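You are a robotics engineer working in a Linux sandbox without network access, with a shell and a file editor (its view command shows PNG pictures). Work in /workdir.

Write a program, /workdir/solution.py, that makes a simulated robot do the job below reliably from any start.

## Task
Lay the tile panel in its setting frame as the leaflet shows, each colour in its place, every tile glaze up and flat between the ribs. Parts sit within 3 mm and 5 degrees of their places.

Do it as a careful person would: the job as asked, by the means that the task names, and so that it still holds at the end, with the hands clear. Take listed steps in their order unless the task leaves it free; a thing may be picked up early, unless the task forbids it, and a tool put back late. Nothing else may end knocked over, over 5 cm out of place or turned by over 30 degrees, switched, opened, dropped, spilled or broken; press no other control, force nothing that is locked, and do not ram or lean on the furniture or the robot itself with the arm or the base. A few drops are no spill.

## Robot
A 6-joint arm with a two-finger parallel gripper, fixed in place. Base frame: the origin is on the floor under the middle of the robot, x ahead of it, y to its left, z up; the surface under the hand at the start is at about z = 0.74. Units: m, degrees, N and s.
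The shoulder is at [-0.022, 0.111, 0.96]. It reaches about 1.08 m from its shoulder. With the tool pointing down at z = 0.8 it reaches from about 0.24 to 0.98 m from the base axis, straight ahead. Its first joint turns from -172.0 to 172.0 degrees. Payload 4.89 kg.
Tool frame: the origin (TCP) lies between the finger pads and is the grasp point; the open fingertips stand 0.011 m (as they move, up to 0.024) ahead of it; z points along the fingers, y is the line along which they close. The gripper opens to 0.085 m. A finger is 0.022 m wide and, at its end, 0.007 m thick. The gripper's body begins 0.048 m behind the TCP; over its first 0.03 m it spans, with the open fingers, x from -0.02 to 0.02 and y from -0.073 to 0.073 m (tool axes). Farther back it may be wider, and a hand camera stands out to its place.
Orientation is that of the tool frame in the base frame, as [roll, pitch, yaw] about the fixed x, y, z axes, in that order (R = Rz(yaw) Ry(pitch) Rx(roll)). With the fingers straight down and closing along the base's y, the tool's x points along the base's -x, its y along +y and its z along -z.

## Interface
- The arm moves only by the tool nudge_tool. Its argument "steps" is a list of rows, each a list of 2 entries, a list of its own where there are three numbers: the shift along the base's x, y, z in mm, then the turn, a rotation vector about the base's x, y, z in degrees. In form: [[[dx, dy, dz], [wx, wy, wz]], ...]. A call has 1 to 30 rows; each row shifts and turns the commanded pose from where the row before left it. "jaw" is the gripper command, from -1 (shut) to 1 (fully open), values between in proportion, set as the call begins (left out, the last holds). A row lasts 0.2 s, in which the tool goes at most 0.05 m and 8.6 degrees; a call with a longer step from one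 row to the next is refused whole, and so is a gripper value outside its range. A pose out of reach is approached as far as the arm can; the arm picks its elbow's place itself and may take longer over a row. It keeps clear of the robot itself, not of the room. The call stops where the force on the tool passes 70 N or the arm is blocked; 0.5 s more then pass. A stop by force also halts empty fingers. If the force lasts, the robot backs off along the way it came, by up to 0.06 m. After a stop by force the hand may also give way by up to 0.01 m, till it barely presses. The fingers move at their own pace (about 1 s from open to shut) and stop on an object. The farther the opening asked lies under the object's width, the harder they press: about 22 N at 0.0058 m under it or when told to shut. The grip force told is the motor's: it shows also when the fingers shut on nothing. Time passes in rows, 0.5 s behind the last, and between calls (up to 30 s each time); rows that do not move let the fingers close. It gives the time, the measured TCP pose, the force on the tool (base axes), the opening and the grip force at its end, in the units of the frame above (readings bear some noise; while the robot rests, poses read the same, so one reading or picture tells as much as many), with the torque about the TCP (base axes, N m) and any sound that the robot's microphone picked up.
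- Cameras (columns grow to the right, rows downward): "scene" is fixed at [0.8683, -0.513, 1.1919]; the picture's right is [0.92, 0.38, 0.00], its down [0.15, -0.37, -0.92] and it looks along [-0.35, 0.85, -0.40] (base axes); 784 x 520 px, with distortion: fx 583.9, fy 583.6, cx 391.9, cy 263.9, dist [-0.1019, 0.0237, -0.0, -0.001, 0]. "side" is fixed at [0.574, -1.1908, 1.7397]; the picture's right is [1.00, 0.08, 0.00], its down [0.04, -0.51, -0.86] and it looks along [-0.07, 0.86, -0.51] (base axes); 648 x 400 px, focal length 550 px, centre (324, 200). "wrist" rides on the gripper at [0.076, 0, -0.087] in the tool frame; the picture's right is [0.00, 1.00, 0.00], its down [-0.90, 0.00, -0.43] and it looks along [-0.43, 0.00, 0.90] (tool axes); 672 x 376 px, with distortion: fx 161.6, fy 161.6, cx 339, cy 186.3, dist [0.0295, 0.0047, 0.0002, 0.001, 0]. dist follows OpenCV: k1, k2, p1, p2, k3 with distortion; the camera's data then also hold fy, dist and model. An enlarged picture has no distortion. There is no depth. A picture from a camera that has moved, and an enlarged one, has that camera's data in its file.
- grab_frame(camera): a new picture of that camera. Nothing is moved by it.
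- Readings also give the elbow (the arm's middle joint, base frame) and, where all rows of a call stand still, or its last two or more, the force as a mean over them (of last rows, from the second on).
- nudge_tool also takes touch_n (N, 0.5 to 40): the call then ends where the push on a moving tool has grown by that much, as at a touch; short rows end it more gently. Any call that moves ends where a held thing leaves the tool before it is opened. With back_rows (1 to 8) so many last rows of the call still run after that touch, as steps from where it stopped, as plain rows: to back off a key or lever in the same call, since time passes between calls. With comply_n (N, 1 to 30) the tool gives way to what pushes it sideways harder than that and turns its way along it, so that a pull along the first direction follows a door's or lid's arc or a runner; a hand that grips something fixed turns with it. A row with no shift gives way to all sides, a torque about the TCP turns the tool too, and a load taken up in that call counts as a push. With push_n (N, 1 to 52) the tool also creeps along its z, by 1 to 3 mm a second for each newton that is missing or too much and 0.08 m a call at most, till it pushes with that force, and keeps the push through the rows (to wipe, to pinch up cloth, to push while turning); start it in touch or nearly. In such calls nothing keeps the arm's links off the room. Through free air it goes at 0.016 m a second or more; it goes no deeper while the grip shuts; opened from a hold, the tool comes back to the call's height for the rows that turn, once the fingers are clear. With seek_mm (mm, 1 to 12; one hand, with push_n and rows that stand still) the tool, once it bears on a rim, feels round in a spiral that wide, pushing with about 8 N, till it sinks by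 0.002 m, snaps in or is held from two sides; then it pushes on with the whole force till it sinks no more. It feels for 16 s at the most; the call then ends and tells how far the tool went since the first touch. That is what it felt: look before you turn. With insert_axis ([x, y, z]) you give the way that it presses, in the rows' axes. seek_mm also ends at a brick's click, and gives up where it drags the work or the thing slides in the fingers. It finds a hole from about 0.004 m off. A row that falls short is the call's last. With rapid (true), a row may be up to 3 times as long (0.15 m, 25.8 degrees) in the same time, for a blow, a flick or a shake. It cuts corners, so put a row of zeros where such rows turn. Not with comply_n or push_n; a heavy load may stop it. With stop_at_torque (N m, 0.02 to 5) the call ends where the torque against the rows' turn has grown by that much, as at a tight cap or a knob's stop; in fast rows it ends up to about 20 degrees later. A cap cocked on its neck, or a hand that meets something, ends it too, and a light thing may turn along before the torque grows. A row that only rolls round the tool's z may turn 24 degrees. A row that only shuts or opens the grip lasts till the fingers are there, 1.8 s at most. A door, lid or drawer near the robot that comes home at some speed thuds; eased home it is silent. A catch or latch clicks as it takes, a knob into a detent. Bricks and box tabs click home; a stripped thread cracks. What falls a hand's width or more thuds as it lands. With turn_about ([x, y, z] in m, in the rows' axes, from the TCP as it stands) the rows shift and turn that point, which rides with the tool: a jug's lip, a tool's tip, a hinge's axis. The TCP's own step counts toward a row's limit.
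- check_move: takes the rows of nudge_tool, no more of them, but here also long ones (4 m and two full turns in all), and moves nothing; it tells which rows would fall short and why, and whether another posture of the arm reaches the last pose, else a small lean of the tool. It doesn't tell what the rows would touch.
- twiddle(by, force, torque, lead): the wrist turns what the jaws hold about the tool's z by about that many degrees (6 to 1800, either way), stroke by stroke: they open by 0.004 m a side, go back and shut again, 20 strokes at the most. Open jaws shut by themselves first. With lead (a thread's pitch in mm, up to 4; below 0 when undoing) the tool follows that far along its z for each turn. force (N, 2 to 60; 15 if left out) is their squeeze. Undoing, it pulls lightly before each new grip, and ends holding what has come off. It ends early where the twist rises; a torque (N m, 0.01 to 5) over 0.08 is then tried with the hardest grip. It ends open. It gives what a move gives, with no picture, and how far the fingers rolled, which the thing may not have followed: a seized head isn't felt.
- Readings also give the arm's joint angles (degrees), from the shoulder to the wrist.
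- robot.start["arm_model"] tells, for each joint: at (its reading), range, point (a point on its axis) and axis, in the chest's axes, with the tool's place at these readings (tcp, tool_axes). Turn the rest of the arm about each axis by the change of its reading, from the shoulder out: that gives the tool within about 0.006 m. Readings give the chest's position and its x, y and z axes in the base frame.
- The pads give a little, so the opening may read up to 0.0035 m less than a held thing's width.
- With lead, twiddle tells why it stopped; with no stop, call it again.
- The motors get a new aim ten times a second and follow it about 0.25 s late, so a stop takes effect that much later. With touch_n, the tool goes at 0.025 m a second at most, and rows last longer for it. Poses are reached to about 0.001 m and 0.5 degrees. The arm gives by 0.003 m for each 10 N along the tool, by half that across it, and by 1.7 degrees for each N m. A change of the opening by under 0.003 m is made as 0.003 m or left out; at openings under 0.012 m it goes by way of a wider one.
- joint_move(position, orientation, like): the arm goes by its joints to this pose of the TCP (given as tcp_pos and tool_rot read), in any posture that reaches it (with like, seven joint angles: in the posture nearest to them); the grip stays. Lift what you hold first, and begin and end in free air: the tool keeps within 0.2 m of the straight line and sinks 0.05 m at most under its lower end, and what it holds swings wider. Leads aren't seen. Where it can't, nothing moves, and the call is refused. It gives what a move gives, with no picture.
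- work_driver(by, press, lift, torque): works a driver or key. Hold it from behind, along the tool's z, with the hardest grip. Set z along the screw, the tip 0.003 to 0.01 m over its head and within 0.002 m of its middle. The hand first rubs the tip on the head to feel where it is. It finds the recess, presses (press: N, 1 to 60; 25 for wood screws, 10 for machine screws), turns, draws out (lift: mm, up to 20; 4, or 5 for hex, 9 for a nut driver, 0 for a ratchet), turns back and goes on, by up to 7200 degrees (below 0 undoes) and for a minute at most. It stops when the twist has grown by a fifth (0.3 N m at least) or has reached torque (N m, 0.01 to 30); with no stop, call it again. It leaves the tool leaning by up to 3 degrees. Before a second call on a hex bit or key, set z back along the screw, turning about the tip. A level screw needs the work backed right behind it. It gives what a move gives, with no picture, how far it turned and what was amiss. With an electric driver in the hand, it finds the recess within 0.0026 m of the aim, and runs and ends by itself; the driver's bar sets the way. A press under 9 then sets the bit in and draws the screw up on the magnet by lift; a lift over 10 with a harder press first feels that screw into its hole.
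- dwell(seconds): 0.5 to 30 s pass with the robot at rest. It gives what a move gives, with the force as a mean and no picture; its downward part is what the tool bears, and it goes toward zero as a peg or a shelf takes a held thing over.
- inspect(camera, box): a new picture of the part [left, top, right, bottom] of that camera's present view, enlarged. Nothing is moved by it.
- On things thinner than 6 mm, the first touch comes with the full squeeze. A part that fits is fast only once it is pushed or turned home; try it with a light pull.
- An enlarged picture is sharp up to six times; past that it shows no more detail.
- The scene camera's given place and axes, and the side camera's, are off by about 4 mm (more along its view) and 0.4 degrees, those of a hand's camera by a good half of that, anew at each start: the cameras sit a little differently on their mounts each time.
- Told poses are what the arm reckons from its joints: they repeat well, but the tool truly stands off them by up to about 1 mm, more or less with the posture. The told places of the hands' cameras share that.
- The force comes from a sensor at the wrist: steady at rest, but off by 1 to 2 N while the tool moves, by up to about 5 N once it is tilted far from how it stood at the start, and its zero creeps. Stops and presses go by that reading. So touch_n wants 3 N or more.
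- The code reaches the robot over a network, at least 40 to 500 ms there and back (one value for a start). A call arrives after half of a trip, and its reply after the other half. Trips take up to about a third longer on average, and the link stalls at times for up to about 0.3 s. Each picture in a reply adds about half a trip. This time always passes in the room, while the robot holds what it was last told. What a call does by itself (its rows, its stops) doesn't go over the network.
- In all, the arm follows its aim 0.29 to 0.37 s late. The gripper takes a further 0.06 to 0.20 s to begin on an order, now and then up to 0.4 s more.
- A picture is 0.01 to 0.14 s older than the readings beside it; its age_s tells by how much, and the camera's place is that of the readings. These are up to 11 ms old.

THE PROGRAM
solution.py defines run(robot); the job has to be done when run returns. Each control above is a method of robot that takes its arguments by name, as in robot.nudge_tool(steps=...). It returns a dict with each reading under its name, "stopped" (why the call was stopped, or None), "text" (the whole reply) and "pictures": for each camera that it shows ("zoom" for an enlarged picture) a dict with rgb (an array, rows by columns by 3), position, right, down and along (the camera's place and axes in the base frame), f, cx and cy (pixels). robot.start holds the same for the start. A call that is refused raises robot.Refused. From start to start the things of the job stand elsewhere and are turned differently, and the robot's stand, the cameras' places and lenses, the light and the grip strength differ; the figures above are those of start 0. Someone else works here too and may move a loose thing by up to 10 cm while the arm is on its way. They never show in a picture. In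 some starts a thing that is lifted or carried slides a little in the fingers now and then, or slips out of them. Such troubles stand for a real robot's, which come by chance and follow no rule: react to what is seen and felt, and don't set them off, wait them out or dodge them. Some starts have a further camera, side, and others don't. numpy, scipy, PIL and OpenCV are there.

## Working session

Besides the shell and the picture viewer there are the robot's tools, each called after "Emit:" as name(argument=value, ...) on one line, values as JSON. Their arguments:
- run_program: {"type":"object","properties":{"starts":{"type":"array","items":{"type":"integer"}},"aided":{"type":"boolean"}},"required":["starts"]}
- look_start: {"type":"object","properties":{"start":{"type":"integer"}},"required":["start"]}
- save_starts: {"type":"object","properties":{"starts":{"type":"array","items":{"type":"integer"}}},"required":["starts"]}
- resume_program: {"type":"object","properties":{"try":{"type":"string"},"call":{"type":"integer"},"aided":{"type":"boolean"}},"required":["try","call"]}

Start 0 reads:
clock: 0.0
tcp_pos: [0.3561, 0.3855, 1.0414]
tool_rot: [-180.0, 0.0, 180.0]
wrist_force: [0.0, 0.0, 0.0]
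moment: [0.0, 0.0, 0.0]
grip_width: 0.0851
finger_force: 0.0
joint angles: [36.4, -1.5, 0.0, 106.5, 105.0, 90.0, 36.4]
elbow: [0.0468, -0.001, 1.3851]
chest position: [0.0001, 0.0001, 0.96]
chest axes: [[1.0, 0.0002, 0.0], [-0.0002, 1.0, 0.0], [0.0, 0.0, 1.0]]
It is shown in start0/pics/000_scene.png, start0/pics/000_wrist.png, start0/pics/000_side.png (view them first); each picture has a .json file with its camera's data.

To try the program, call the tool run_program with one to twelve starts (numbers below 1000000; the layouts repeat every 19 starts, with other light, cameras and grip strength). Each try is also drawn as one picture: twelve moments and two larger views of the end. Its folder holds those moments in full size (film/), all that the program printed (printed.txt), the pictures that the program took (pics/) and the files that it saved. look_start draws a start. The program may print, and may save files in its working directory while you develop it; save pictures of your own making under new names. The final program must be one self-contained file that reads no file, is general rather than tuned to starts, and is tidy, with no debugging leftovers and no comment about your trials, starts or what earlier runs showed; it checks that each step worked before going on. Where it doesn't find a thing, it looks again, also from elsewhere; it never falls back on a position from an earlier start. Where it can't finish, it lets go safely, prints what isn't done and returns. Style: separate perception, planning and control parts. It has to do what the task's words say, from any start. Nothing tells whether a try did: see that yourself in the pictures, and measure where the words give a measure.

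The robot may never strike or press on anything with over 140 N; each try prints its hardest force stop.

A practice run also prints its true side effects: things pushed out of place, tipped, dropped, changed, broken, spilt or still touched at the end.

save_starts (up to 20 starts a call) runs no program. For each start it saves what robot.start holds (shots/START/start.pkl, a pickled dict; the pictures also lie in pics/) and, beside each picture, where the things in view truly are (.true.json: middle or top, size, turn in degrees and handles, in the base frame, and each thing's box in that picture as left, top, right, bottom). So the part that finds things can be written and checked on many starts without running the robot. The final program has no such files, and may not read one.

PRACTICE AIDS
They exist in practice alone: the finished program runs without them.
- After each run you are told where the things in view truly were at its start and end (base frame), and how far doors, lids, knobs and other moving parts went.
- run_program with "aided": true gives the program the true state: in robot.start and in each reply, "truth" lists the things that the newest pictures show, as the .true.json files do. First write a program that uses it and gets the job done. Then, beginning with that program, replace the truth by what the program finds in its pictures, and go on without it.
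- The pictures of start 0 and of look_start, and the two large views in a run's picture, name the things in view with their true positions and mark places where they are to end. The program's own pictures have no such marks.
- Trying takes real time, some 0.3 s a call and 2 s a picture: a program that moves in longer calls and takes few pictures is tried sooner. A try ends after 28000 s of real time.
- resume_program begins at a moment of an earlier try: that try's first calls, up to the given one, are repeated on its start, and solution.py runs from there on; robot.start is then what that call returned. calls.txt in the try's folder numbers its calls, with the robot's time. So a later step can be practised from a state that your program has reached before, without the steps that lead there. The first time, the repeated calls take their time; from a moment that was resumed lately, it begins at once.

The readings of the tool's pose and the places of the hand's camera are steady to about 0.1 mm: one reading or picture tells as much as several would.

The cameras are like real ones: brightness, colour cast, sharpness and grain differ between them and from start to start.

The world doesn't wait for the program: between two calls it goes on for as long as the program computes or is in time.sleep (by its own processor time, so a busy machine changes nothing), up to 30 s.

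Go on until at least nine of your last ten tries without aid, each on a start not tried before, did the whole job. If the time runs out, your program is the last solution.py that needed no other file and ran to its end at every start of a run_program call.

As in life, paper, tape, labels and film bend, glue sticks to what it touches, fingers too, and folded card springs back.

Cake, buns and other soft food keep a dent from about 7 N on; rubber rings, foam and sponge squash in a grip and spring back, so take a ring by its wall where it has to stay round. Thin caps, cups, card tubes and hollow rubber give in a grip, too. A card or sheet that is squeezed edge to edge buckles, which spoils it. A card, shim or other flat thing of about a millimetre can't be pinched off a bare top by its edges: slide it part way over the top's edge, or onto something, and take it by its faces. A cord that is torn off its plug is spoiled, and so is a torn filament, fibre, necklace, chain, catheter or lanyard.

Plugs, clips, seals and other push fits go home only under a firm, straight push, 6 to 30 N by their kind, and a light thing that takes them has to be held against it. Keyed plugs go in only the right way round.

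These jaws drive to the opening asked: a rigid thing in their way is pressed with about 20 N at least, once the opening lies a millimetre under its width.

```bash
cd /workdir; ls -laR . | head -50; cat start0/pics/*.json; nproc; free -g; python3 -V; python3 -c "import cv2, scipy, numpy; print(cv2.__version__, scipy.__version__, numpy.__version__)"
```

```text
.:
total 16
drwxr-xr-x  4 agent agent 4096 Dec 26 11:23 .
drwxr-xr-x 22 root  root  4096 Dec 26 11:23 ..
drwxr-xr-x  2 agent agent 4096 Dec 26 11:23 pics
drwxr-xr-x  3 agent agent 4096 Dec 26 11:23 start0

./pics:
total 8
drwxr-xr-x 2 agent agent 4096 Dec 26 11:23 .
drwxr-xr-x 4 agent agent 4096 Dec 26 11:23 ..

./start0:
total 12
drwxr-xr-x 3 agent agent 4096 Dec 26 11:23 .
drwxr-xr-x 4 agent agent 4096 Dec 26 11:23 ..
drwxr-xr-x 2 agent agent 4096 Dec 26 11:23 pics

./start0/pics:
total 1428
drwxr-xr-x 2 agent agent   4096 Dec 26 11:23 .
drwxr-xr-x 3 agent agent   4096 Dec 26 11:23 ..
-rw-r--r-- 1 agent agent    271 Jan  1  1970 000_scene.json
-rw-r--r-- 1 agent agent 549925 Jan  1  1970 000_scene.png
-rw-r--r-- 1 agent agent    196 Jan  1  1970 000_side.json
-rw-r--r-- 1 agent agent 489668 Jan  1  1970 000_side.png
-rw-r--r-- 1 agent agent    270 Jan  1  1970 000_wrist.json
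-rw-r--r-- 1 agent agent 394331 Jan  1  1970 000_wrist.png
{"position": [0.8683, -0.513, 1.1919], "right": [0.9241, 0.3822, 0.0], "down": [0.151, -0.3652, -0.9186], "along": [-0.351, 0.8489, -0.3952], "f": 583.9, "cx": 391.9, "cy": 263.9, "fy": 583.6, "dist": [-0.1019, 0.0237, -0.0, -0.001, 0], "model": "radial", "age_s": 0.101}{"position": [0.574, -1.1908, 1.7397], "right": [0.9971, 0.0756, 0.0], "down": [0.0386, -0.5094, -0.8596], "along": [-0.065, 0.8572, -0.5109], "f": 549.5, "cx": 324.0, "cy": 200.0, "age_s": 0.114}{"position": [0.2795, 0.3859, 1.1276], "right": [-0.001, 1.0, 0.0016], "down": [0.9021, 0.0002, 0.4315], "along": [0.4315, 0.0019, -0.9021], "f": 161.6, "cx": 339.0, "cy": 186.3, "fy": 161.6, "dist": [0.0295, 0.0047, 0.0002, 0.001, 0], "model": "radial", "age_s": 0.031}2
               total        used        free      shared  buff/cache   available
Mem:               3           0           3           0           0           3
Swap:              0           0           0
Python 3.13.15
4.12.0 1.16.1 2.3.5
```

View /workdir/start0/pics/000_scene.png

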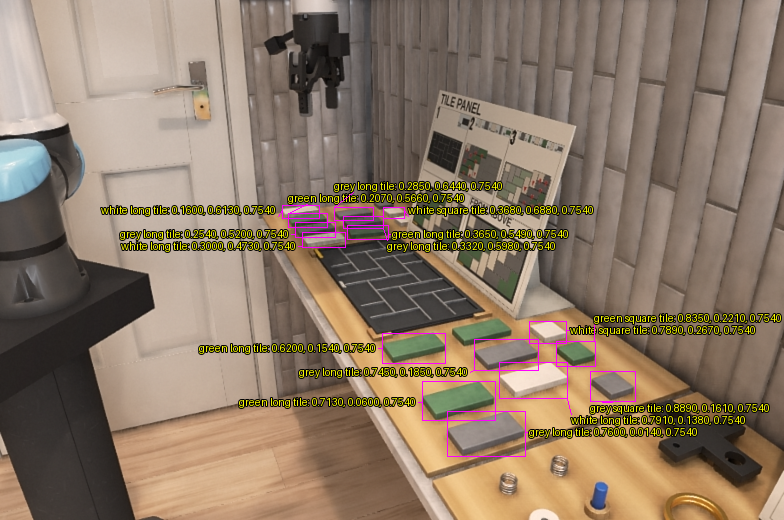

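View /workdir/start0/pics/000_wrist.png

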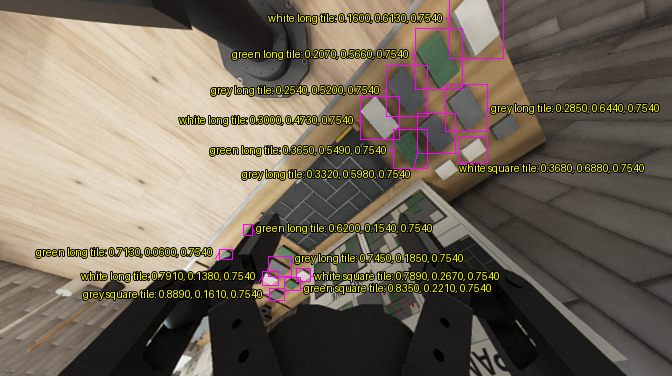

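View /workdir/start0/pics/000_side.png

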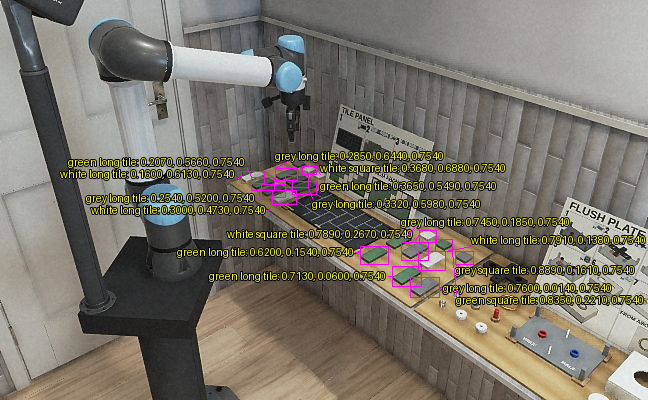

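Emit:
save_starts(starts=[0,1,2,3,4,5,6,7,8,9,10,11,12,13,14,15,16,17,18])

```text
shots/0: start.pkl, pics/000_scene.true.json, pics/000_wrist.true.json, pics/000_side.true.json
shots/1: start.pkl, pics/000_scene.true.json, pics/000_wrist.true.json, pics/000_side.true.json
shots/2: start.pkl, pics/000_scene.true.json, pics/000_wrist.true.json, pics/000_side.true.json
shots/3: start.pkl, pics/000_scene.true.json, pics/000_wrist.true.json, pics/000_side.true.json
shots/4: start.pkl, pics/000_scene.true.json, pics/000_wrist.true.json, pics/000_side.true.json
shots/5: start.pkl, pics/000_scene.true.json, pics/000_wrist.true.json, pics/000_side.true.json
shots/6: start.pkl, pics/000_scene.true.json, pics/000_wrist.true.json, pics/000_side.true.json
shots/7: start.pkl, pics/000_scene.true.json, pics/000_wrist.true.json, pics/000_side.true.json
shots/8: start.pkl, pics/000_scene.true.json, pics/000_wrist.true.json, pics/000_side.true.json
shots/9: start.pkl, pics/000_scene.true.json, pics/000_wrist.true.json, pics/000_side.true.json
shots/10: start.pkl, pics/000_scene.true.json, pics/000_wrist.true.json, pics/000_side.true.json
shots/11: start.pkl, pics/000_scene.true.json, pics/000_wrist.true.json, pics/000_side.true.json
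shots/12: start.pkl, pics/000_scene.true.json, pics/000_wrist.true.json, pics/000_side.true.json
shots/13: start.pkl, pics/000_scene.true.json, pics/000_wrist.true.json, pics/000_side.true.json
shots/14: start.pkl, pics/000_scene.true.json, pics/000_wrist.true.json, pics/000_side.true.json
shots/15: start.pkl, pics/000_scene.true.json, pics/000_wrist.true.json, pics/000_side.true.json
shots/16: start.pkl, pics/000_scene.true.json, pics/000_wrist.true.json, pics/000_side.true.json
shots/17: start.pkl, pics/000_scene.true.json, pics/000_wrist.true.json, pics/000_side.true.json
shots/18: start.pkl, pics/000_scene.true.json, pics/000_wrist.true.json, pics/000_side.true.json
```

```bash
cd /workdir; ls -la shots/0 shots/0/pics; cat shots/0/pics/000_scene.true.json; echo; python3 -c "
import pickle
d=pickle.load(open('shots/0/start.pkl','rb'))
for k,v in d.items():
    if k=='pictures':
        for c,p in v.items(): print(c,{a:(b.shape if hasattr(b,'shape') else b) for a,b in p.items()})
    else: print(k,':',v)
"
```

```text
shots/0:
total 2712
drwxr-xr-x  3 agent agent    4096 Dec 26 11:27 .
drwxr-xr-x 21 agent agent    4096 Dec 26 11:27 ..
drwxr-xr-x  2 agent agent    4096 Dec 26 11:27 pics
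-rw-r--r--  1 agent agent 2761930 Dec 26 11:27 start.pkl

shots/0/pics:
total 1412
drwxr-xr-x 2 agent agent   4096 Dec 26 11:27 .
drwxr-xr-x 3 agent agent   4096 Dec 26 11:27 ..
-rw-r--r-- 1 agent agent    271 Jan  1  1970 000_scene.json
-rw-r--r-- 1 agent agent 543009 Jan  1  1970 000_scene.png
-rw-r--r-- 1 agent agent   2813 Jan  1  1970 000_scene.true.json
-rw-r--r-- 1 agent agent    196 Jan  1  1970 000_side.json
-rw-r--r-- 1 agent agent 484274 Jan  1  1970 000_side.png
-rw-r--r-- 1 agent agent   2813 Jan  1  1970 000_side.true.json
-rw-r--r-- 1 agent agent    270 Jan  1  1970 000_wrist.json
-rw-r--r-- 1 agent agent 380609 Jan  1  1970 000_wrist.png
-rw-r--r-- 1 agent agent   2778 Jan  1  1970 000_wrist.true.json
{"time_s": 0.0, "things": [{"name": "green long tile", "centre": [0.365, 0.549, 0.754], "size": [0.08, 0.038, 0.011], "yaw": -142.0, "tilt": 0, "foot_top_z": [0.749, 0.76], "box": [347, 225, 388, 239]}, {"name": "grey long tile", "centre": [0.254, 0.52, 0.754], "size": [0.08, 0.038, 0.011], "yaw": 45.0, "tilt": 0, "foot_top_z": [0.749, 0.76], "box": [295, 222, 335, 237]}, {"name": "white square tile", "centre": [0.368, 0.688, 0.754], "size": [0.038, 0.038, 0.011], "yaw": 45.0, "tilt": 0, "foot_top_z": [0.749, 0.76], "box": [383, 207, 404, 218]}, {"name": "green long tile", "centre": [0.713, 0.06, 0.754], "size": [0.08, 0.038, 0.011], "yaw": 45.0, "tilt": 0, "foot_top_z": [0.749, 0.76], "box": [422, 381, 495, 420]}, {"name": "grey long tile", "centre": [0.76, 0.014, 0.754], "size": [0.08, 0.038, 0.011], "yaw": 45.0, "tilt": 0, "foot_top_z": [0.749, 0.76], "box": [447, 411, 525, 456]}, {"name": "white square tile", "centre": [0.789, 0.267, 0.754], "size": [0.038, 0.038, 0.011], "yaw": 45.0, "tilt": 0, "foot_top_z": [0.749, 0.76], "box": [529, 321, 566, 343]},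 {"name": "green long tile", "centre": [0.207, 0.566, 0.754], "size": [0.08, 0.038, 0.011], "yaw": 45.0, "tilt": 0, "foot_top_z": [0.749, 0.76], "box": [288, 213, 327, 227]}, {"name": "grey square tile", "centre": [0.889, 0.161, 0.754], "size": [0.038, 0.038, 0.011], "yaw": 136.0, "tilt": 0, "foot_top_z": [0.749, 0.76], "box": [590, 371, 635, 401]}, {"name": "white long tile", "centre": [0.16, 0.613, 0.754], "size": [0.08, 0.038, 0.011], "yaw": 45.0, "tilt": 0, "foot_top_z": [0.749, 0.76], "box": [282, 205, 319, 218]}, {"name": "green long tile", "centre": [0.62, 0.154, 0.754], "size": [0.08, 0.038, 0.011], "yaw": 45.0, "tilt": 0, "foot_top_z": [0.749, 0.76], "box": [382, 333, 445, 363]}, {"name": "grey long tile", "centre": [0.745, 0.185, 0.754], "size": [0.08, 0.038, 0.011], "yaw": 45.0, "tilt": 0, "foot_top_z": [0.749, 0.76], "box": [474, 339, 538, 370]}, {"name": "white long tile", "centre": [0.791, 0.138, 0.754], "size": [0.08, 0.038, 0.011], "yaw": 45.0, "tilt": 0, "foot_top_z": [0.749, 0.76], "box": [499, 362, 567, 398]}, {"name": "grey long tile", "centre": [0.332, 0.598, 0.754], "size": [0.08, 0.038, 0.011], "yaw": 45.0, "tilt": 0, "foot_top_z": [0.749, 0.76], "box": [343, 216, 383, 228]}, {"name": "white long tile", "centre": [0.3, 0.473, 0.754], "size": [0.08, 0.038, 0.011], "yaw": 45.0, "tilt": 0, "foot_top_z": [0.749, 0.76], "box": [302, 232, 345, 247]}, {"name": "green square tile", "centre": [0.835, 0.221, 0.754], "size": [0.038, 0.038, 0.011], "yaw": 45.0, "tilt": 0, "foot_top_z": [0.749, 0.76], "box": [556, 341, 595, 366]}, {"name": "grey long tile", "centre": [0.285, 0.644, 0.754], "size": [0.08, 0.038, 0.011], "yaw": 45.0, "tilt": 0, "foot_top_z": [0.749, 0.76], "box": [334, 207, 373, 220]}]}
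stopped : None
text : clock: 0.0
tcp_pos: [0.3561, 0.3855, 1.0414]
tool_rot: [-180.0, 0.0, 180.0]
wrist_force: [0.0, 0.0, 0.0]
moment: [0.0, 0.0, 0.0]
grip_width: 0.0851
finger_force: 0.0
joint angles: [36.4, -1.5, 0.0, 106.5, 105.0, 90.0, 36.4]
elbow: [0.0468, -0.001, 1.3851]
chest position: [0.0001, 0.0001, 0.96]
chest axes: [[1.0, 0.0002, 0.0], [-0.0002, 1.0, 0.0], [0.0, 0.0, 1.0]]
clock : 0.0
tcp_pos : [0.3561, 0.3855, 1.0414]
tool_rot : [-180.0, 0.0, 180.0]
wrist_force : [0.0, 0.0, 0.0]
moment : [0.0, 0.0, 0.0]
grip_width : 0.0851
finger_force : 0.0
joint angles : [36.4, -1.5, 0.0, 106.5, 105.0, 90.0, 36.4]
elbow : [0.0468, -0.001, 1.3851]
chest position : [0.0001, 0.0001, 0.96]
chest axes : [[1.0, 0.0002, 0.0], [-0.0002, 1.0, 0.0], [0.0, 0.0, 1.0]]
scene {'position': (3,), 'right': (3,), 'down': (3,), 'along': (3,), 'f': 583.9, 'cx': 391.9, 'cy': 263.9, 'fy': 583.6, 'dist': (5,), 'model': 'radial', 'age_s': 0.101, 'rgb': (520, 784, 3)}
wrist {'position': (3,), 'right': (3,), 'down': (3,), 'along': (3,), 'f': 161.6, 'cx': 339.0, 'cy': 186.3, 'fy': 161.6, 'dist': (5,), 'model': 'radial', 'age_s': 0.031, 'rgb': (376, 672, 3)}
side {'position': (3,), 'right': (3,), 'down': (3,), 'along': (3,), 'f': 549.5, 'cx': 324.0, 'cy': 200.0, 'age_s': 0.114, 'rgb': (400, 648, 3)}
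arm_model : {'at': [36.44, -1.54, 0.0, 106.54, 105.02, 90.0, 36.41], 'range': [[-170.0, 170.0], [-95.0, 112.0], [0.0, 0.0], [2.0, 164.0], [-66.0, 273.0], [-170.0, 170.0], [-175.0, 175.0]], 'point': [[0.06, 0.0, 0.0], [-0.022, 0.111, 0.0], [-0.022, 0.111, 0.0], [0.0467, -0.0012, 0.4248], [0.3513, 0.2238, 0.3234], [0.2758, 0.3259, 0.3234], [0.3563, 0.3854, 0.2235]], 'axis': [[0.0, 0.0, 1.0], [-0.594, 0.8045, 0.0], [0.0, 0.0, 0.0], [-0.594, 0.8045, 0.0], [0.594, -0.8045, 0.0], [-0.8045, -0.594, -0.0005], [0.0004, 0.0003, -1.0]], 'slides': [False, False, False, False, False, False, False], 'tcp': [0.3564, 0.3854, 0.0814], 'tool_axes': [[-1.0, -0.0006, -0.0004], [-0.0006, 1.0, 0.0003], [0.0004, 0.0003, -1.0]]}
```

```bash
cd /workdir; mkdir -p v; cat > mont.py <<'E'
import sys, cv2, numpy as np
def mont(ims, cols, w=None):
    if w: ims=[cv2.resize(i,(w,int(i.shape[0]*w/i.shape[1])),interpolation=cv2.INTER_AREA) for i in ims]
    H=max(i.shape[0] for i in ims); W=max(i.shape[1] for i in ims)
    rows=(len(ims)+cols-1)//cols
    o=np.zeros((rows*H,cols*W,3),np.uint8)
    for k,i in enumerate(ims):
        if i.ndim==2: i=cv2.cvtColor(i,cv2.COLOR_GRAY2BGR)
        o[k//cols*H:k//cols*H+i.shape[0],k%cols*W:k%cols*W+i.shape[1]]=i
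    return o
E
python3 -c "
from mont import *
for n,r in enumerate([range(0,6),range(6,12),range(12,19)]):
    ims=[]
    for s in r:
        i=cv2.imread(f'shots/{s}/pics/000_scene.png'); cv2.putText(i,str(s),(10,30),0,1,(0,0,255),2); ims.append(i)
    cv2.imwrite(f'v/sc{n}.jpg',mont(ims,3 if n==2 else 2, 660 if n==2 else None))
"
```

```text
(no output)
```

View /workdir/v/sc0.jpg

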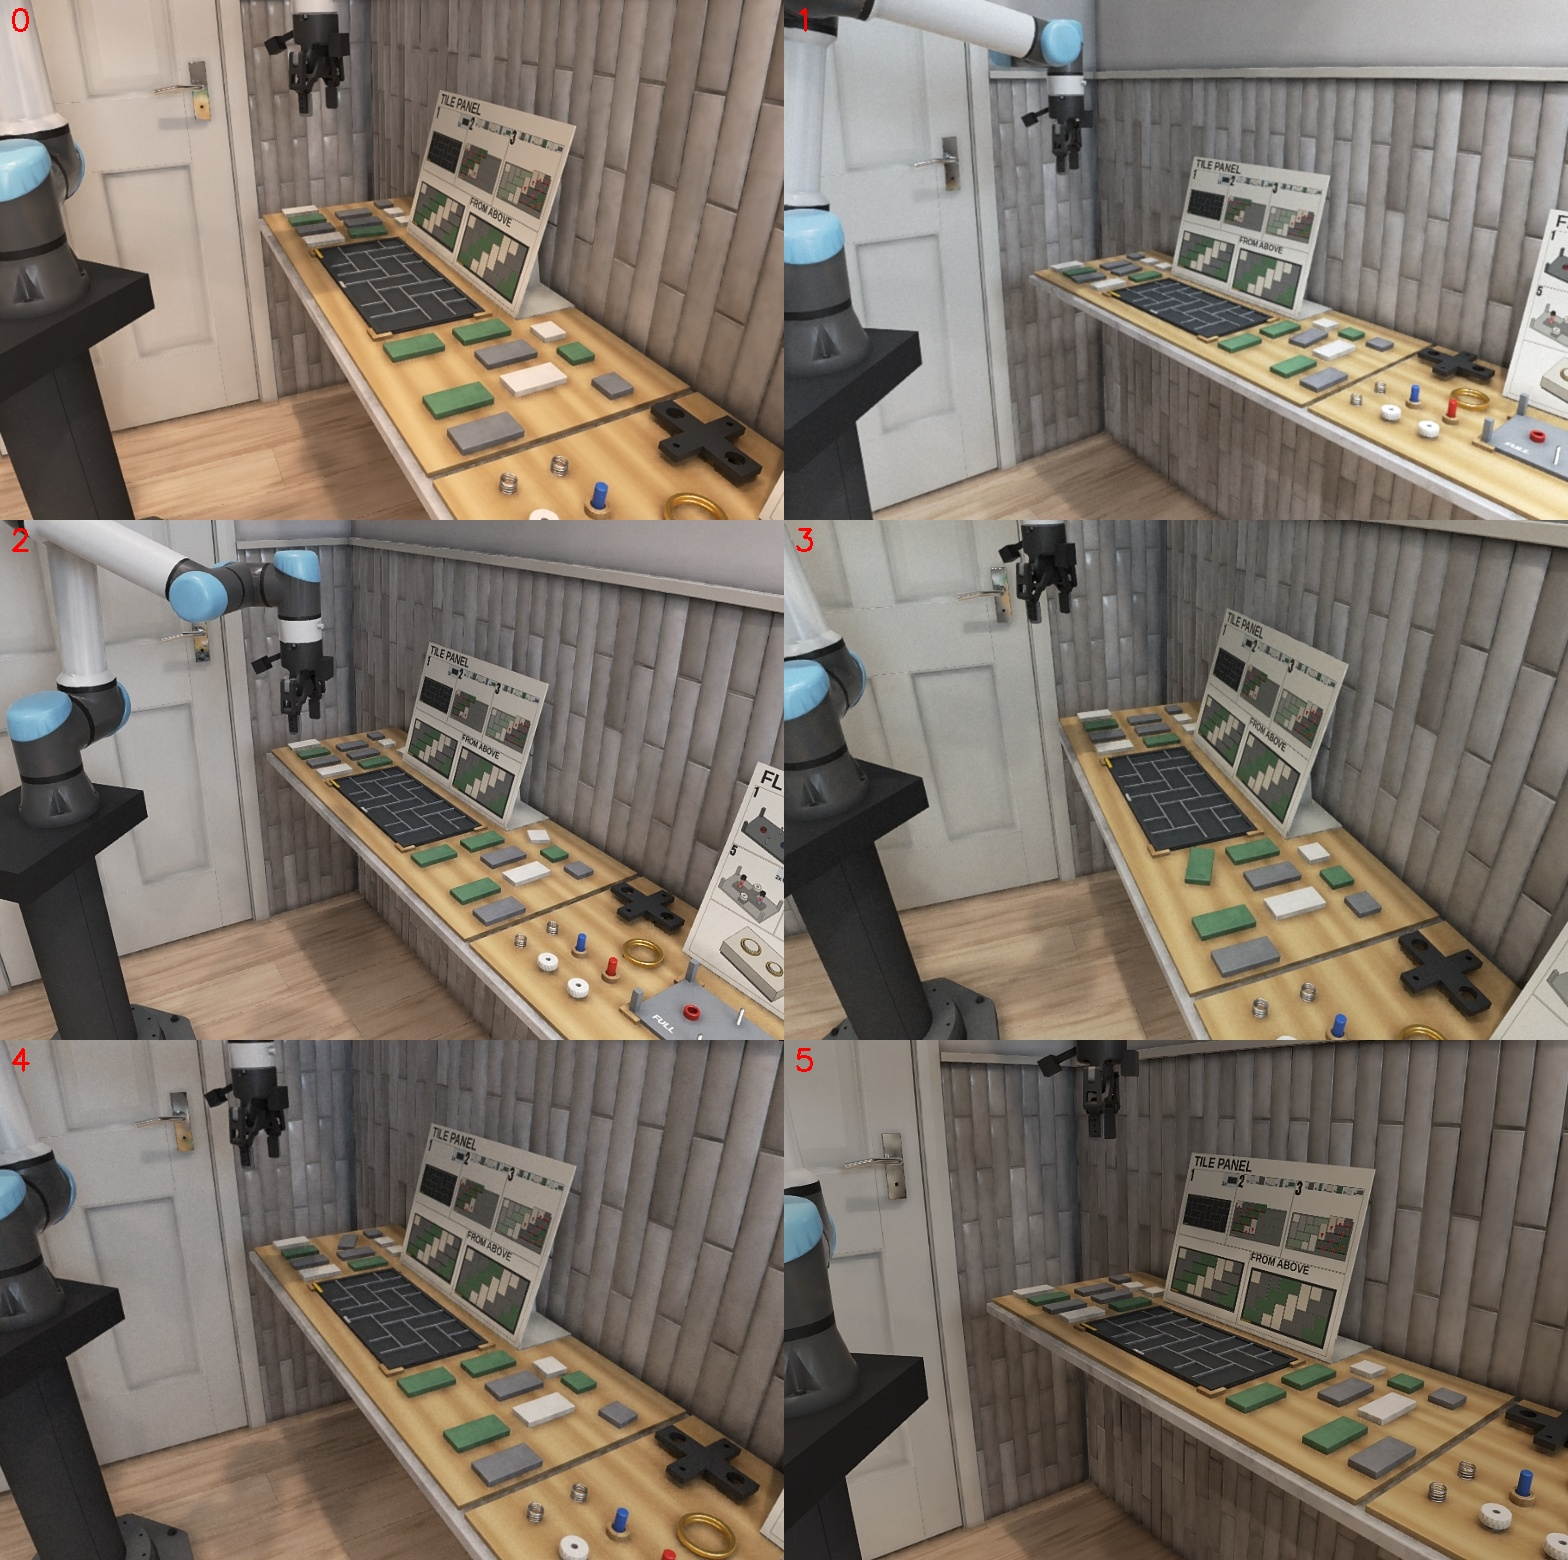

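View /workdir/v/sc1.jpg

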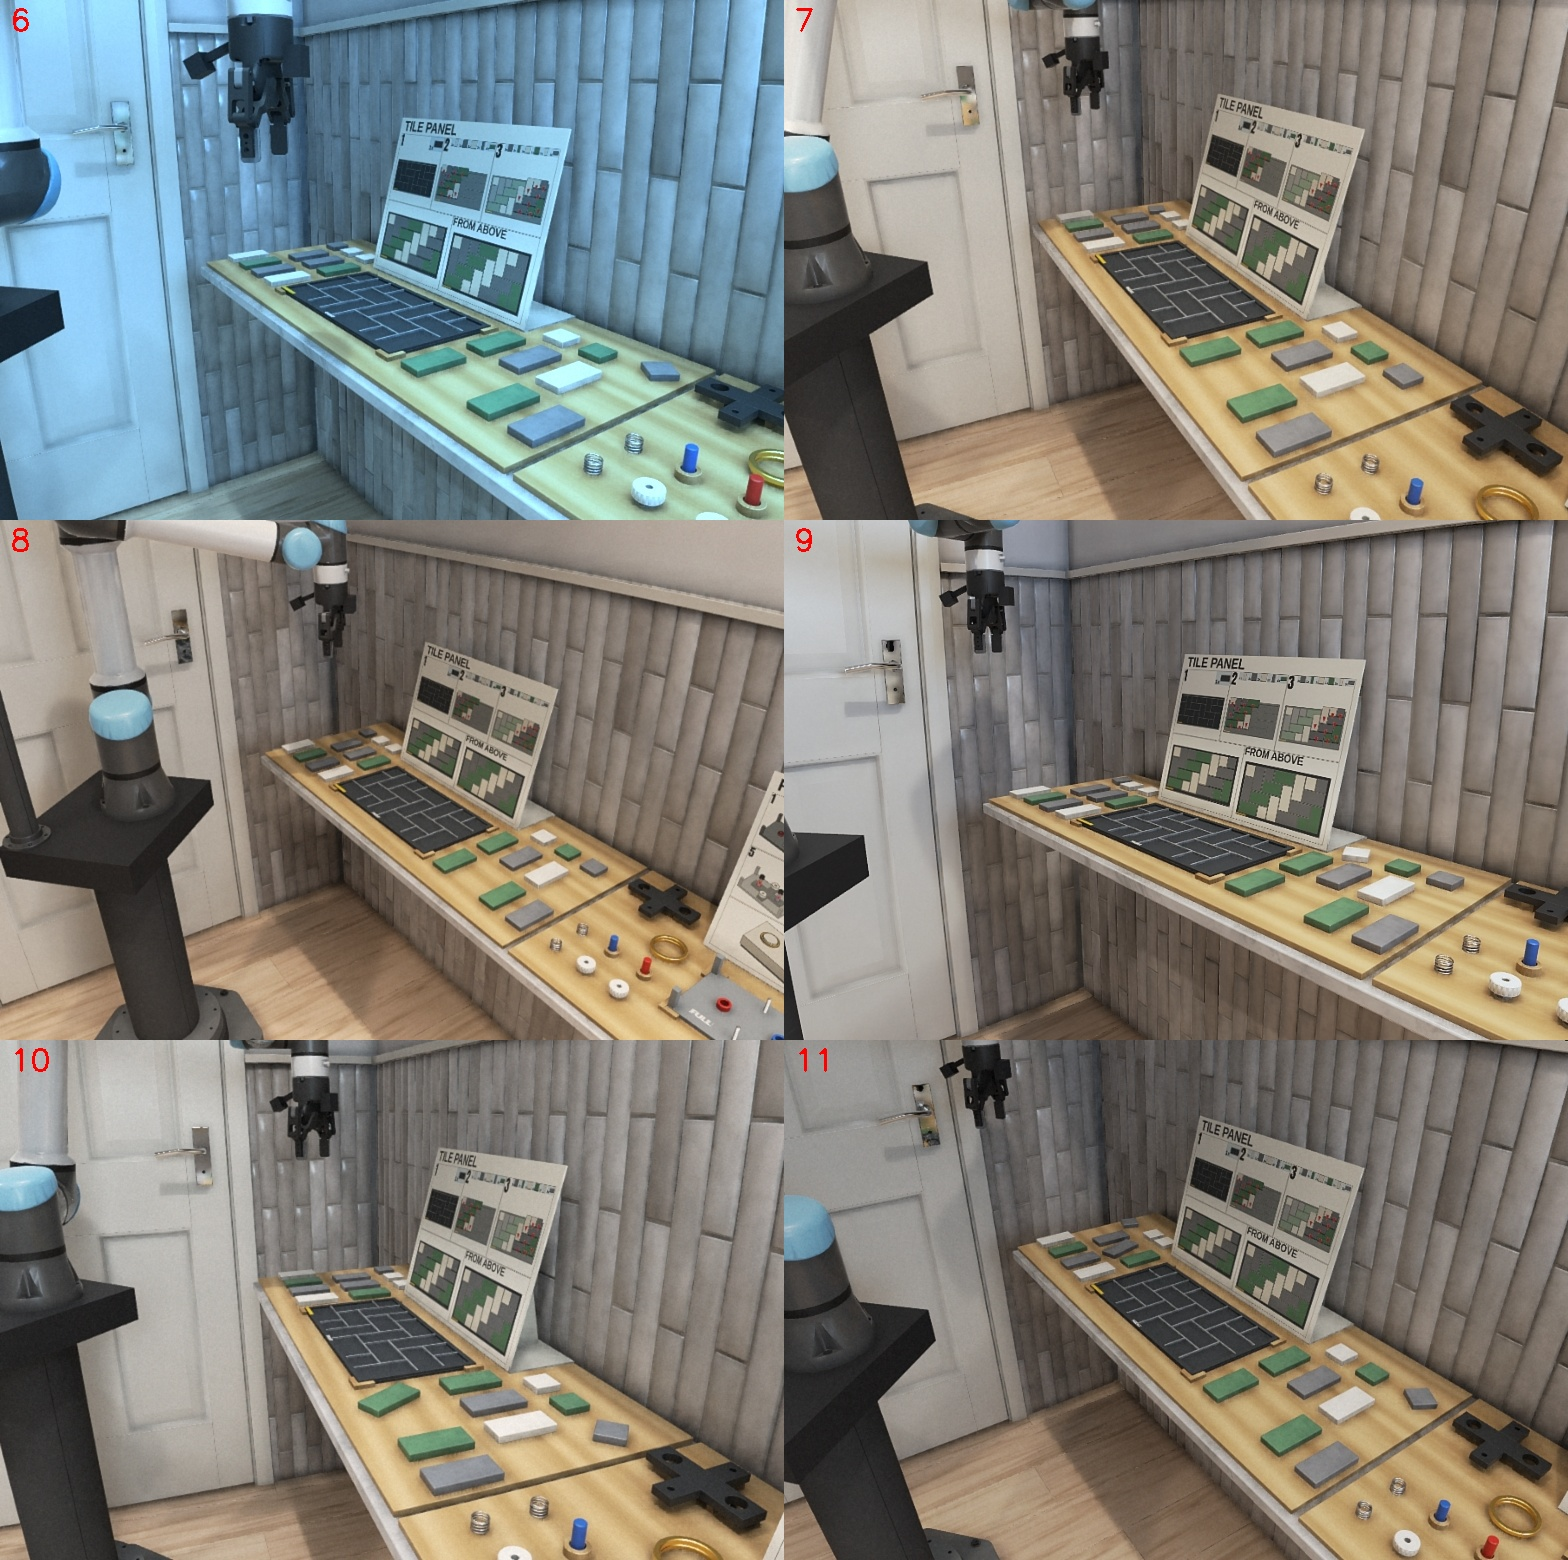

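View /workdir/v/sc2.jpg

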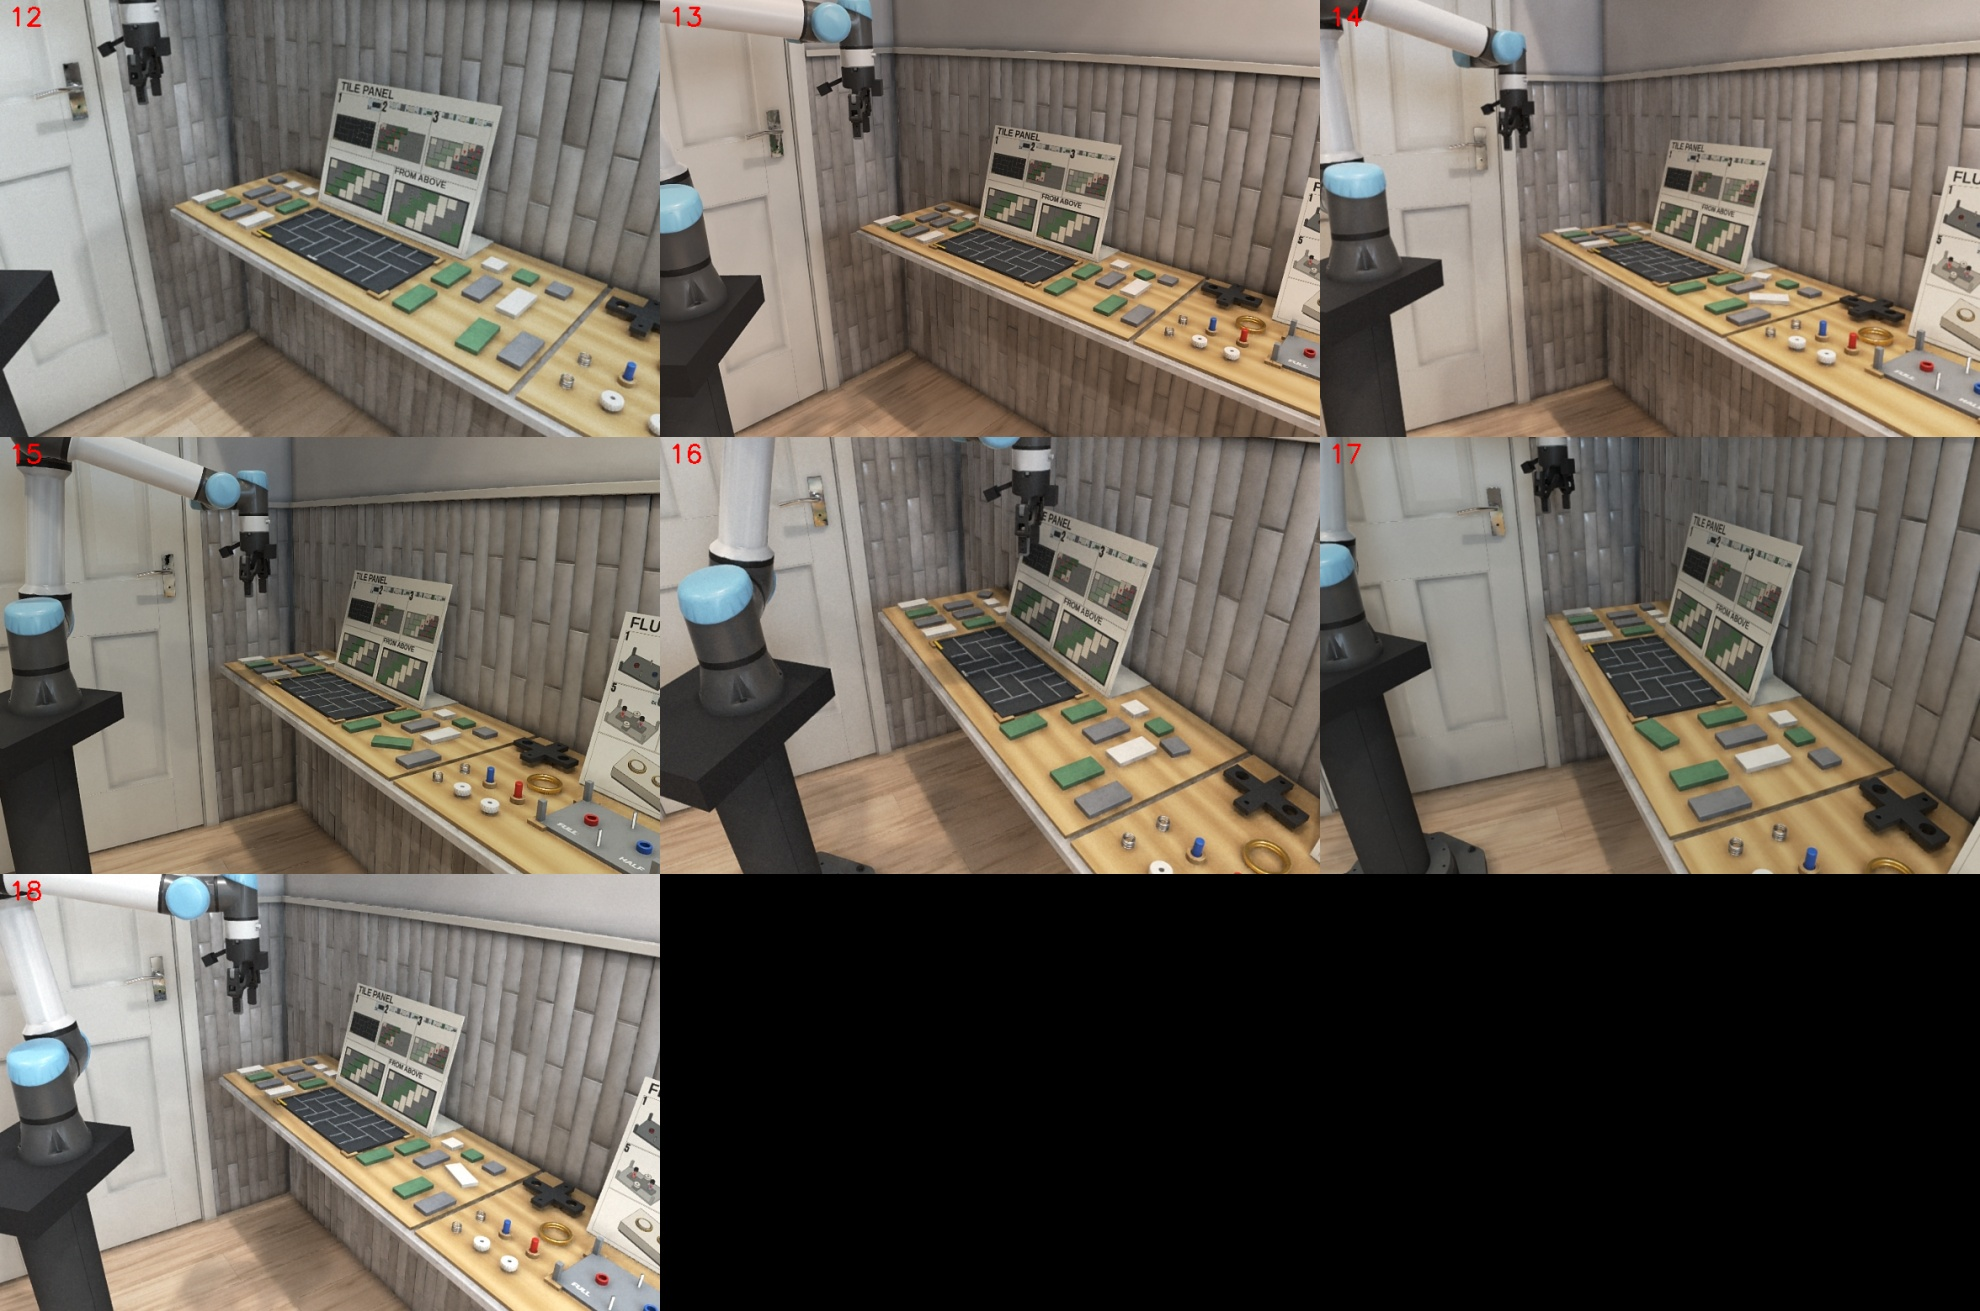

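```bash
cd /workdir; python3 -c "
import pickle, json, glob, numpy as np
for s in range(19):
    d=pickle.load(open(f'shots/{s}/start.pkl','rb'))
    th={}
    for f in glob.glob(f'shots/{s}/pics/*.true.json'):
        for t in json.load(open(f))['things']:
            th[(t['name'],tuple(t.get('centre',t.get('top',[0]))))]=t
    c=np.array([k[1] for k in th])
    ys=[t['yaw']%90 for t in th.values()]
    print(s,d['tcp_pos'],d['tool_rot'],d['joint angles'],list(d['pictures']),len(th),c.mean(0).round(3),np.median(ys),set(k[0] for k in th if 'tile' not in k[0]), 'wf',d['pictures']['wrist']['f'],d['pictures']['wrist']['rgb'].shape, 'z',set(c[:,2]), 'rmax',np.hypot(c[:,0],c[:,1]).max().round(2))
"
cat > solution.py <<'E'
import numpy as np
def run(robot):
    r = robot.inspect(camera='scene', box=[400,80,590,330])
    print(r['text'])
    print({k:(v if k!='rgb' else v.shape) for k,v in r['pictures']['zoom'].items()})
    r = robot.inspect(camera='scene', box=[420,85,580,225])
    r = robot.inspect(camera='scene', box=[400,170,560,320])
    r = robot.inspect(camera='scene', box=[300,230,500,345])
    r = robot.inspect(camera='wrist', box=[260,100,440,260])
    print({k:(v if k!='rgb' else v.shape) for k,v in r['pictures']['zoom'].items()})
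    r = robot.inspect(camera='wrist', box=[0,0,672,376])
    print({k:(v if k!='rgb' else v.shape) for k,v in r['pictures']['zoom'].items()})
    r = robot.inspect(camera='wrist', box=[380,100,420,140])
    print({k:(v if k!='rgb' else v.shape) for k,v in r['pictures']['zoom'].items()})
    r = robot.nudge_tool(steps=[[[0,0,5],[0,0,0]]])
    print(r['text'], r.keys(), r['pictures'].keys())
    print(robot.start.keys())
    print(robot.start['truth'])
E
```

```text
0 [0.3561, 0.3855, 1.0414] [-180.0, 0.0, 180.0] [36.4, -1.5, 0.0, 106.5, 105.0, 90.0, 36.4] ['scene', 'wrist', 'side'] 16 [0.526 0.366 0.754] 45.0 set() wf 161.6 (376, 672, 3) z {np.float64(0.754)} rmax 0.9
1 [0.3481, 0.4816, 1.0467] [-180.0, 0.0, 180.0] [45.3, 8.6, 0.0, 94.9, 103.5, 90.0, 45.3] ['scene', 'wrist', 'side'] 16 [0.631 0.473 0.754] 45.0 set() wf 161.6 (376, 672, 3) z {np.float64(0.754)} rmax 1.03
2 [0.5412, 0.1457, 0.9839] [179.8, 0.0, -179.9] [1.3, 3.5, 0.0, 110.3, 113.7, 89.8, 1.2] ['scene', 'wrist', 'side'] 16 [0.704 0.332 0.754] 45.0 set() wf 161.6 (376, 672, 3) z {np.float64(0.754)} rmax 1.07
3 [0.3219, 0.3573, 1.0683] [180.0, 0.0, -179.9] [36.2, -8.6, 0.0, 108.9, 100.3, 90.0, 36.1] ['scene', 'wrist', 'side'] 16 [0.598 0.367 0.754] 45.0 set() wf 161.6 (376, 672, 3) z {np.float64(0.754)} rmax 0.97
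4 [0.3981, 0.2868, 1.019] [180.0, -0.1, -179.9] [22.7, -6.8, 0.0, 114.8, 107.9, 90.0, 22.6] ['scene', 'wrist', 'side'] 16 [0.669 0.295 0.754] 45.0 set() wf 161.6 (376, 672, 3) z {np.float64(0.754)} rmax 1.04
5 [0.3768, 0.3477, 1.0906] [-180.0, 0.0, -180.0] [31.1, -5.1, 0.0, 102.5, 97.4, 90.0, 31.1] ['scene', 'wrist', 'side'] 16 [0.526 0.366 0.754] 45.0 set() wf 161.6 (376, 672, 3) z {np.float64(0.754)} rmax 0.9
6 [0.5582, 0.0504, 1.0281] [180.0, 0.0, -180.0] [-9.7, 1.1, 0.0, 106.0, 107.0, 90.0, -9.7] ['scene', 'wrist', 'side'] 16 [0.67  0.296 0.754] 45.0 set() wf 161.6 (376, 672, 3) z {np.float64(0.754)} rmax 1.05
7 [0.2529, 0.5827, 1.0018] [180.0, 0.0, -180.0] [59.1, 17.3, 0.0, 90.8, 108.2, 90.0, 59.0] ['scene', 'wrist', 'side'] 16 [0.597 0.296 0.754] 45.0 set() wf 161.6 (376, 672, 3) z {np.float64(0.754)} rmax 0.96
8 [0.3943, 0.3645, 1.047] [180.0, 0.0, -180.0] [31.7, -0.6, 0.0, 104.7, 104.2, 90.0, 31.7] ['scene', 'wrist', 'side'] 16 [0.632 0.19  0.754] 45.0 set() wf 161.6 (376, 672, 3) z {np.float64(0.754)} rmax 0.99
9 [0.1934, 0.5765, 1.059] [180.0, -0.1, 180.0] [63.8, 12.4, 0.0, 88.5, 100.9, 89.9, 63.8] ['scene', 'wrist', 'side'] 16 [0.632 0.332 0.754] 45.0 set() wf 161.6 (376, 672, 3) z {np.float64(0.754)} rmax 1.0
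10 [0.372, 0.45, 1.0303] [180.0, 0.0, -179.9] [41.1, 7.4, 0.0, 98.8, 106.2, 90.0, 41.0] ['scene', 'wrist', 'side'] 16 [0.668 0.224 0.754] 45.0 set() wf 161.6 (376, 672, 3) z {np.float64(0.754)} rmax 1.04
11 [0.1126, 0.5382, 1.0316] [179.9, 0.0, 179.9] [70.0, 6.4, 0.0, 99.8, 106.2, 89.9, 70.1] ['scene', 'wrist', 'side'] 16 [0.598 0.295 0.754] 45.0 set() wf 161.6 (376, 672, 3) z {np.float64(0.754)} rmax 0.98
12 [0.257, 0.4817, 1.033] [180.0, 0.0, 180.0] [52.8, 3.6, 0.0, 102.6, 106.1, 90.0, 52.8] ['scene', 'wrist', 'side'] 16 [0.702 0.331 0.754] 45.0 set() wf 161.6 (376, 672, 3) z {np.float64(0.754)} rmax 1.07
13 [0.3703, 0.329, 1.082] [180.0, 0.0, -180.0] [29.4, -7.6, 0.0, 106.0, 98.4, 90.0, 29.5] ['scene', 'wrist', 'side'] 16 [0.739 0.366 0.754] 45.0 set() wf 161.6 (376, 672, 3) z {np.float64(0.754)} rmax 1.11
14 [0.2062, 0.446, 1.0392] [-179.9, 0.0, 179.9] [55.2, -3.8, 0.0, 109.0, 105.1, 90.0, 55.4] ['scene', 'wrist', 'side'] 16 [0.632 0.4   0.754] 45.0 set() wf 161.6 (376, 672, 3) z {np.float64(0.754)} rmax 1.01
15 [0.3956, 0.4059, 1.0103] [180.0, 0.0, -179.9] [35.7, 5.4, 0.0, 104.1, 109.5, 90.0, 35.6] ['scene', 'wrist', 'side'] 16 [0.631 0.403 0.754] 45.0 set() wf 161.6 (376, 672, 3) z {np.float64(0.754)} rmax 1.01
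16 [0.4971, 0.4081, 1.0025] [-180.0, 0.0, -179.9] [30.1, 15.2, 0.0, 93.5, 108.7, 90.0, 30.0] ['scene', 'wrist', 'side'] 16 [0.488 0.331 0.754] 45.0 set() wf 161.6 (376, 672, 3) z {np.float64(0.754)} rmax 0.84
17 [0.2719, 0.5236, 1.0485] [-180.0, 0.0, 180.0] [54.3, 9.1, 0.0, 94.1, 103.1, 90.1, 54.3] ['scene', 'wrist', 'side'] 16 [0.668 0.295 0.754] 45.0 set() wf 161.6 (376, 672, 3) z {np.float64(0.754)} rmax 1.03
18 [0.4014, 0.2908, 1.0628] [180.0, 0.0, -180.0] [23.0, -7.6, 0.0, 108.9, 101.2, 89.9, 23.0] ['scene', 'wrist', 'side'] 16 [0.633 0.403 0.754] 45.0 set() wf 161.6 (376, 672, 3) z {np.float64(0.754)} rmax 1.01
```

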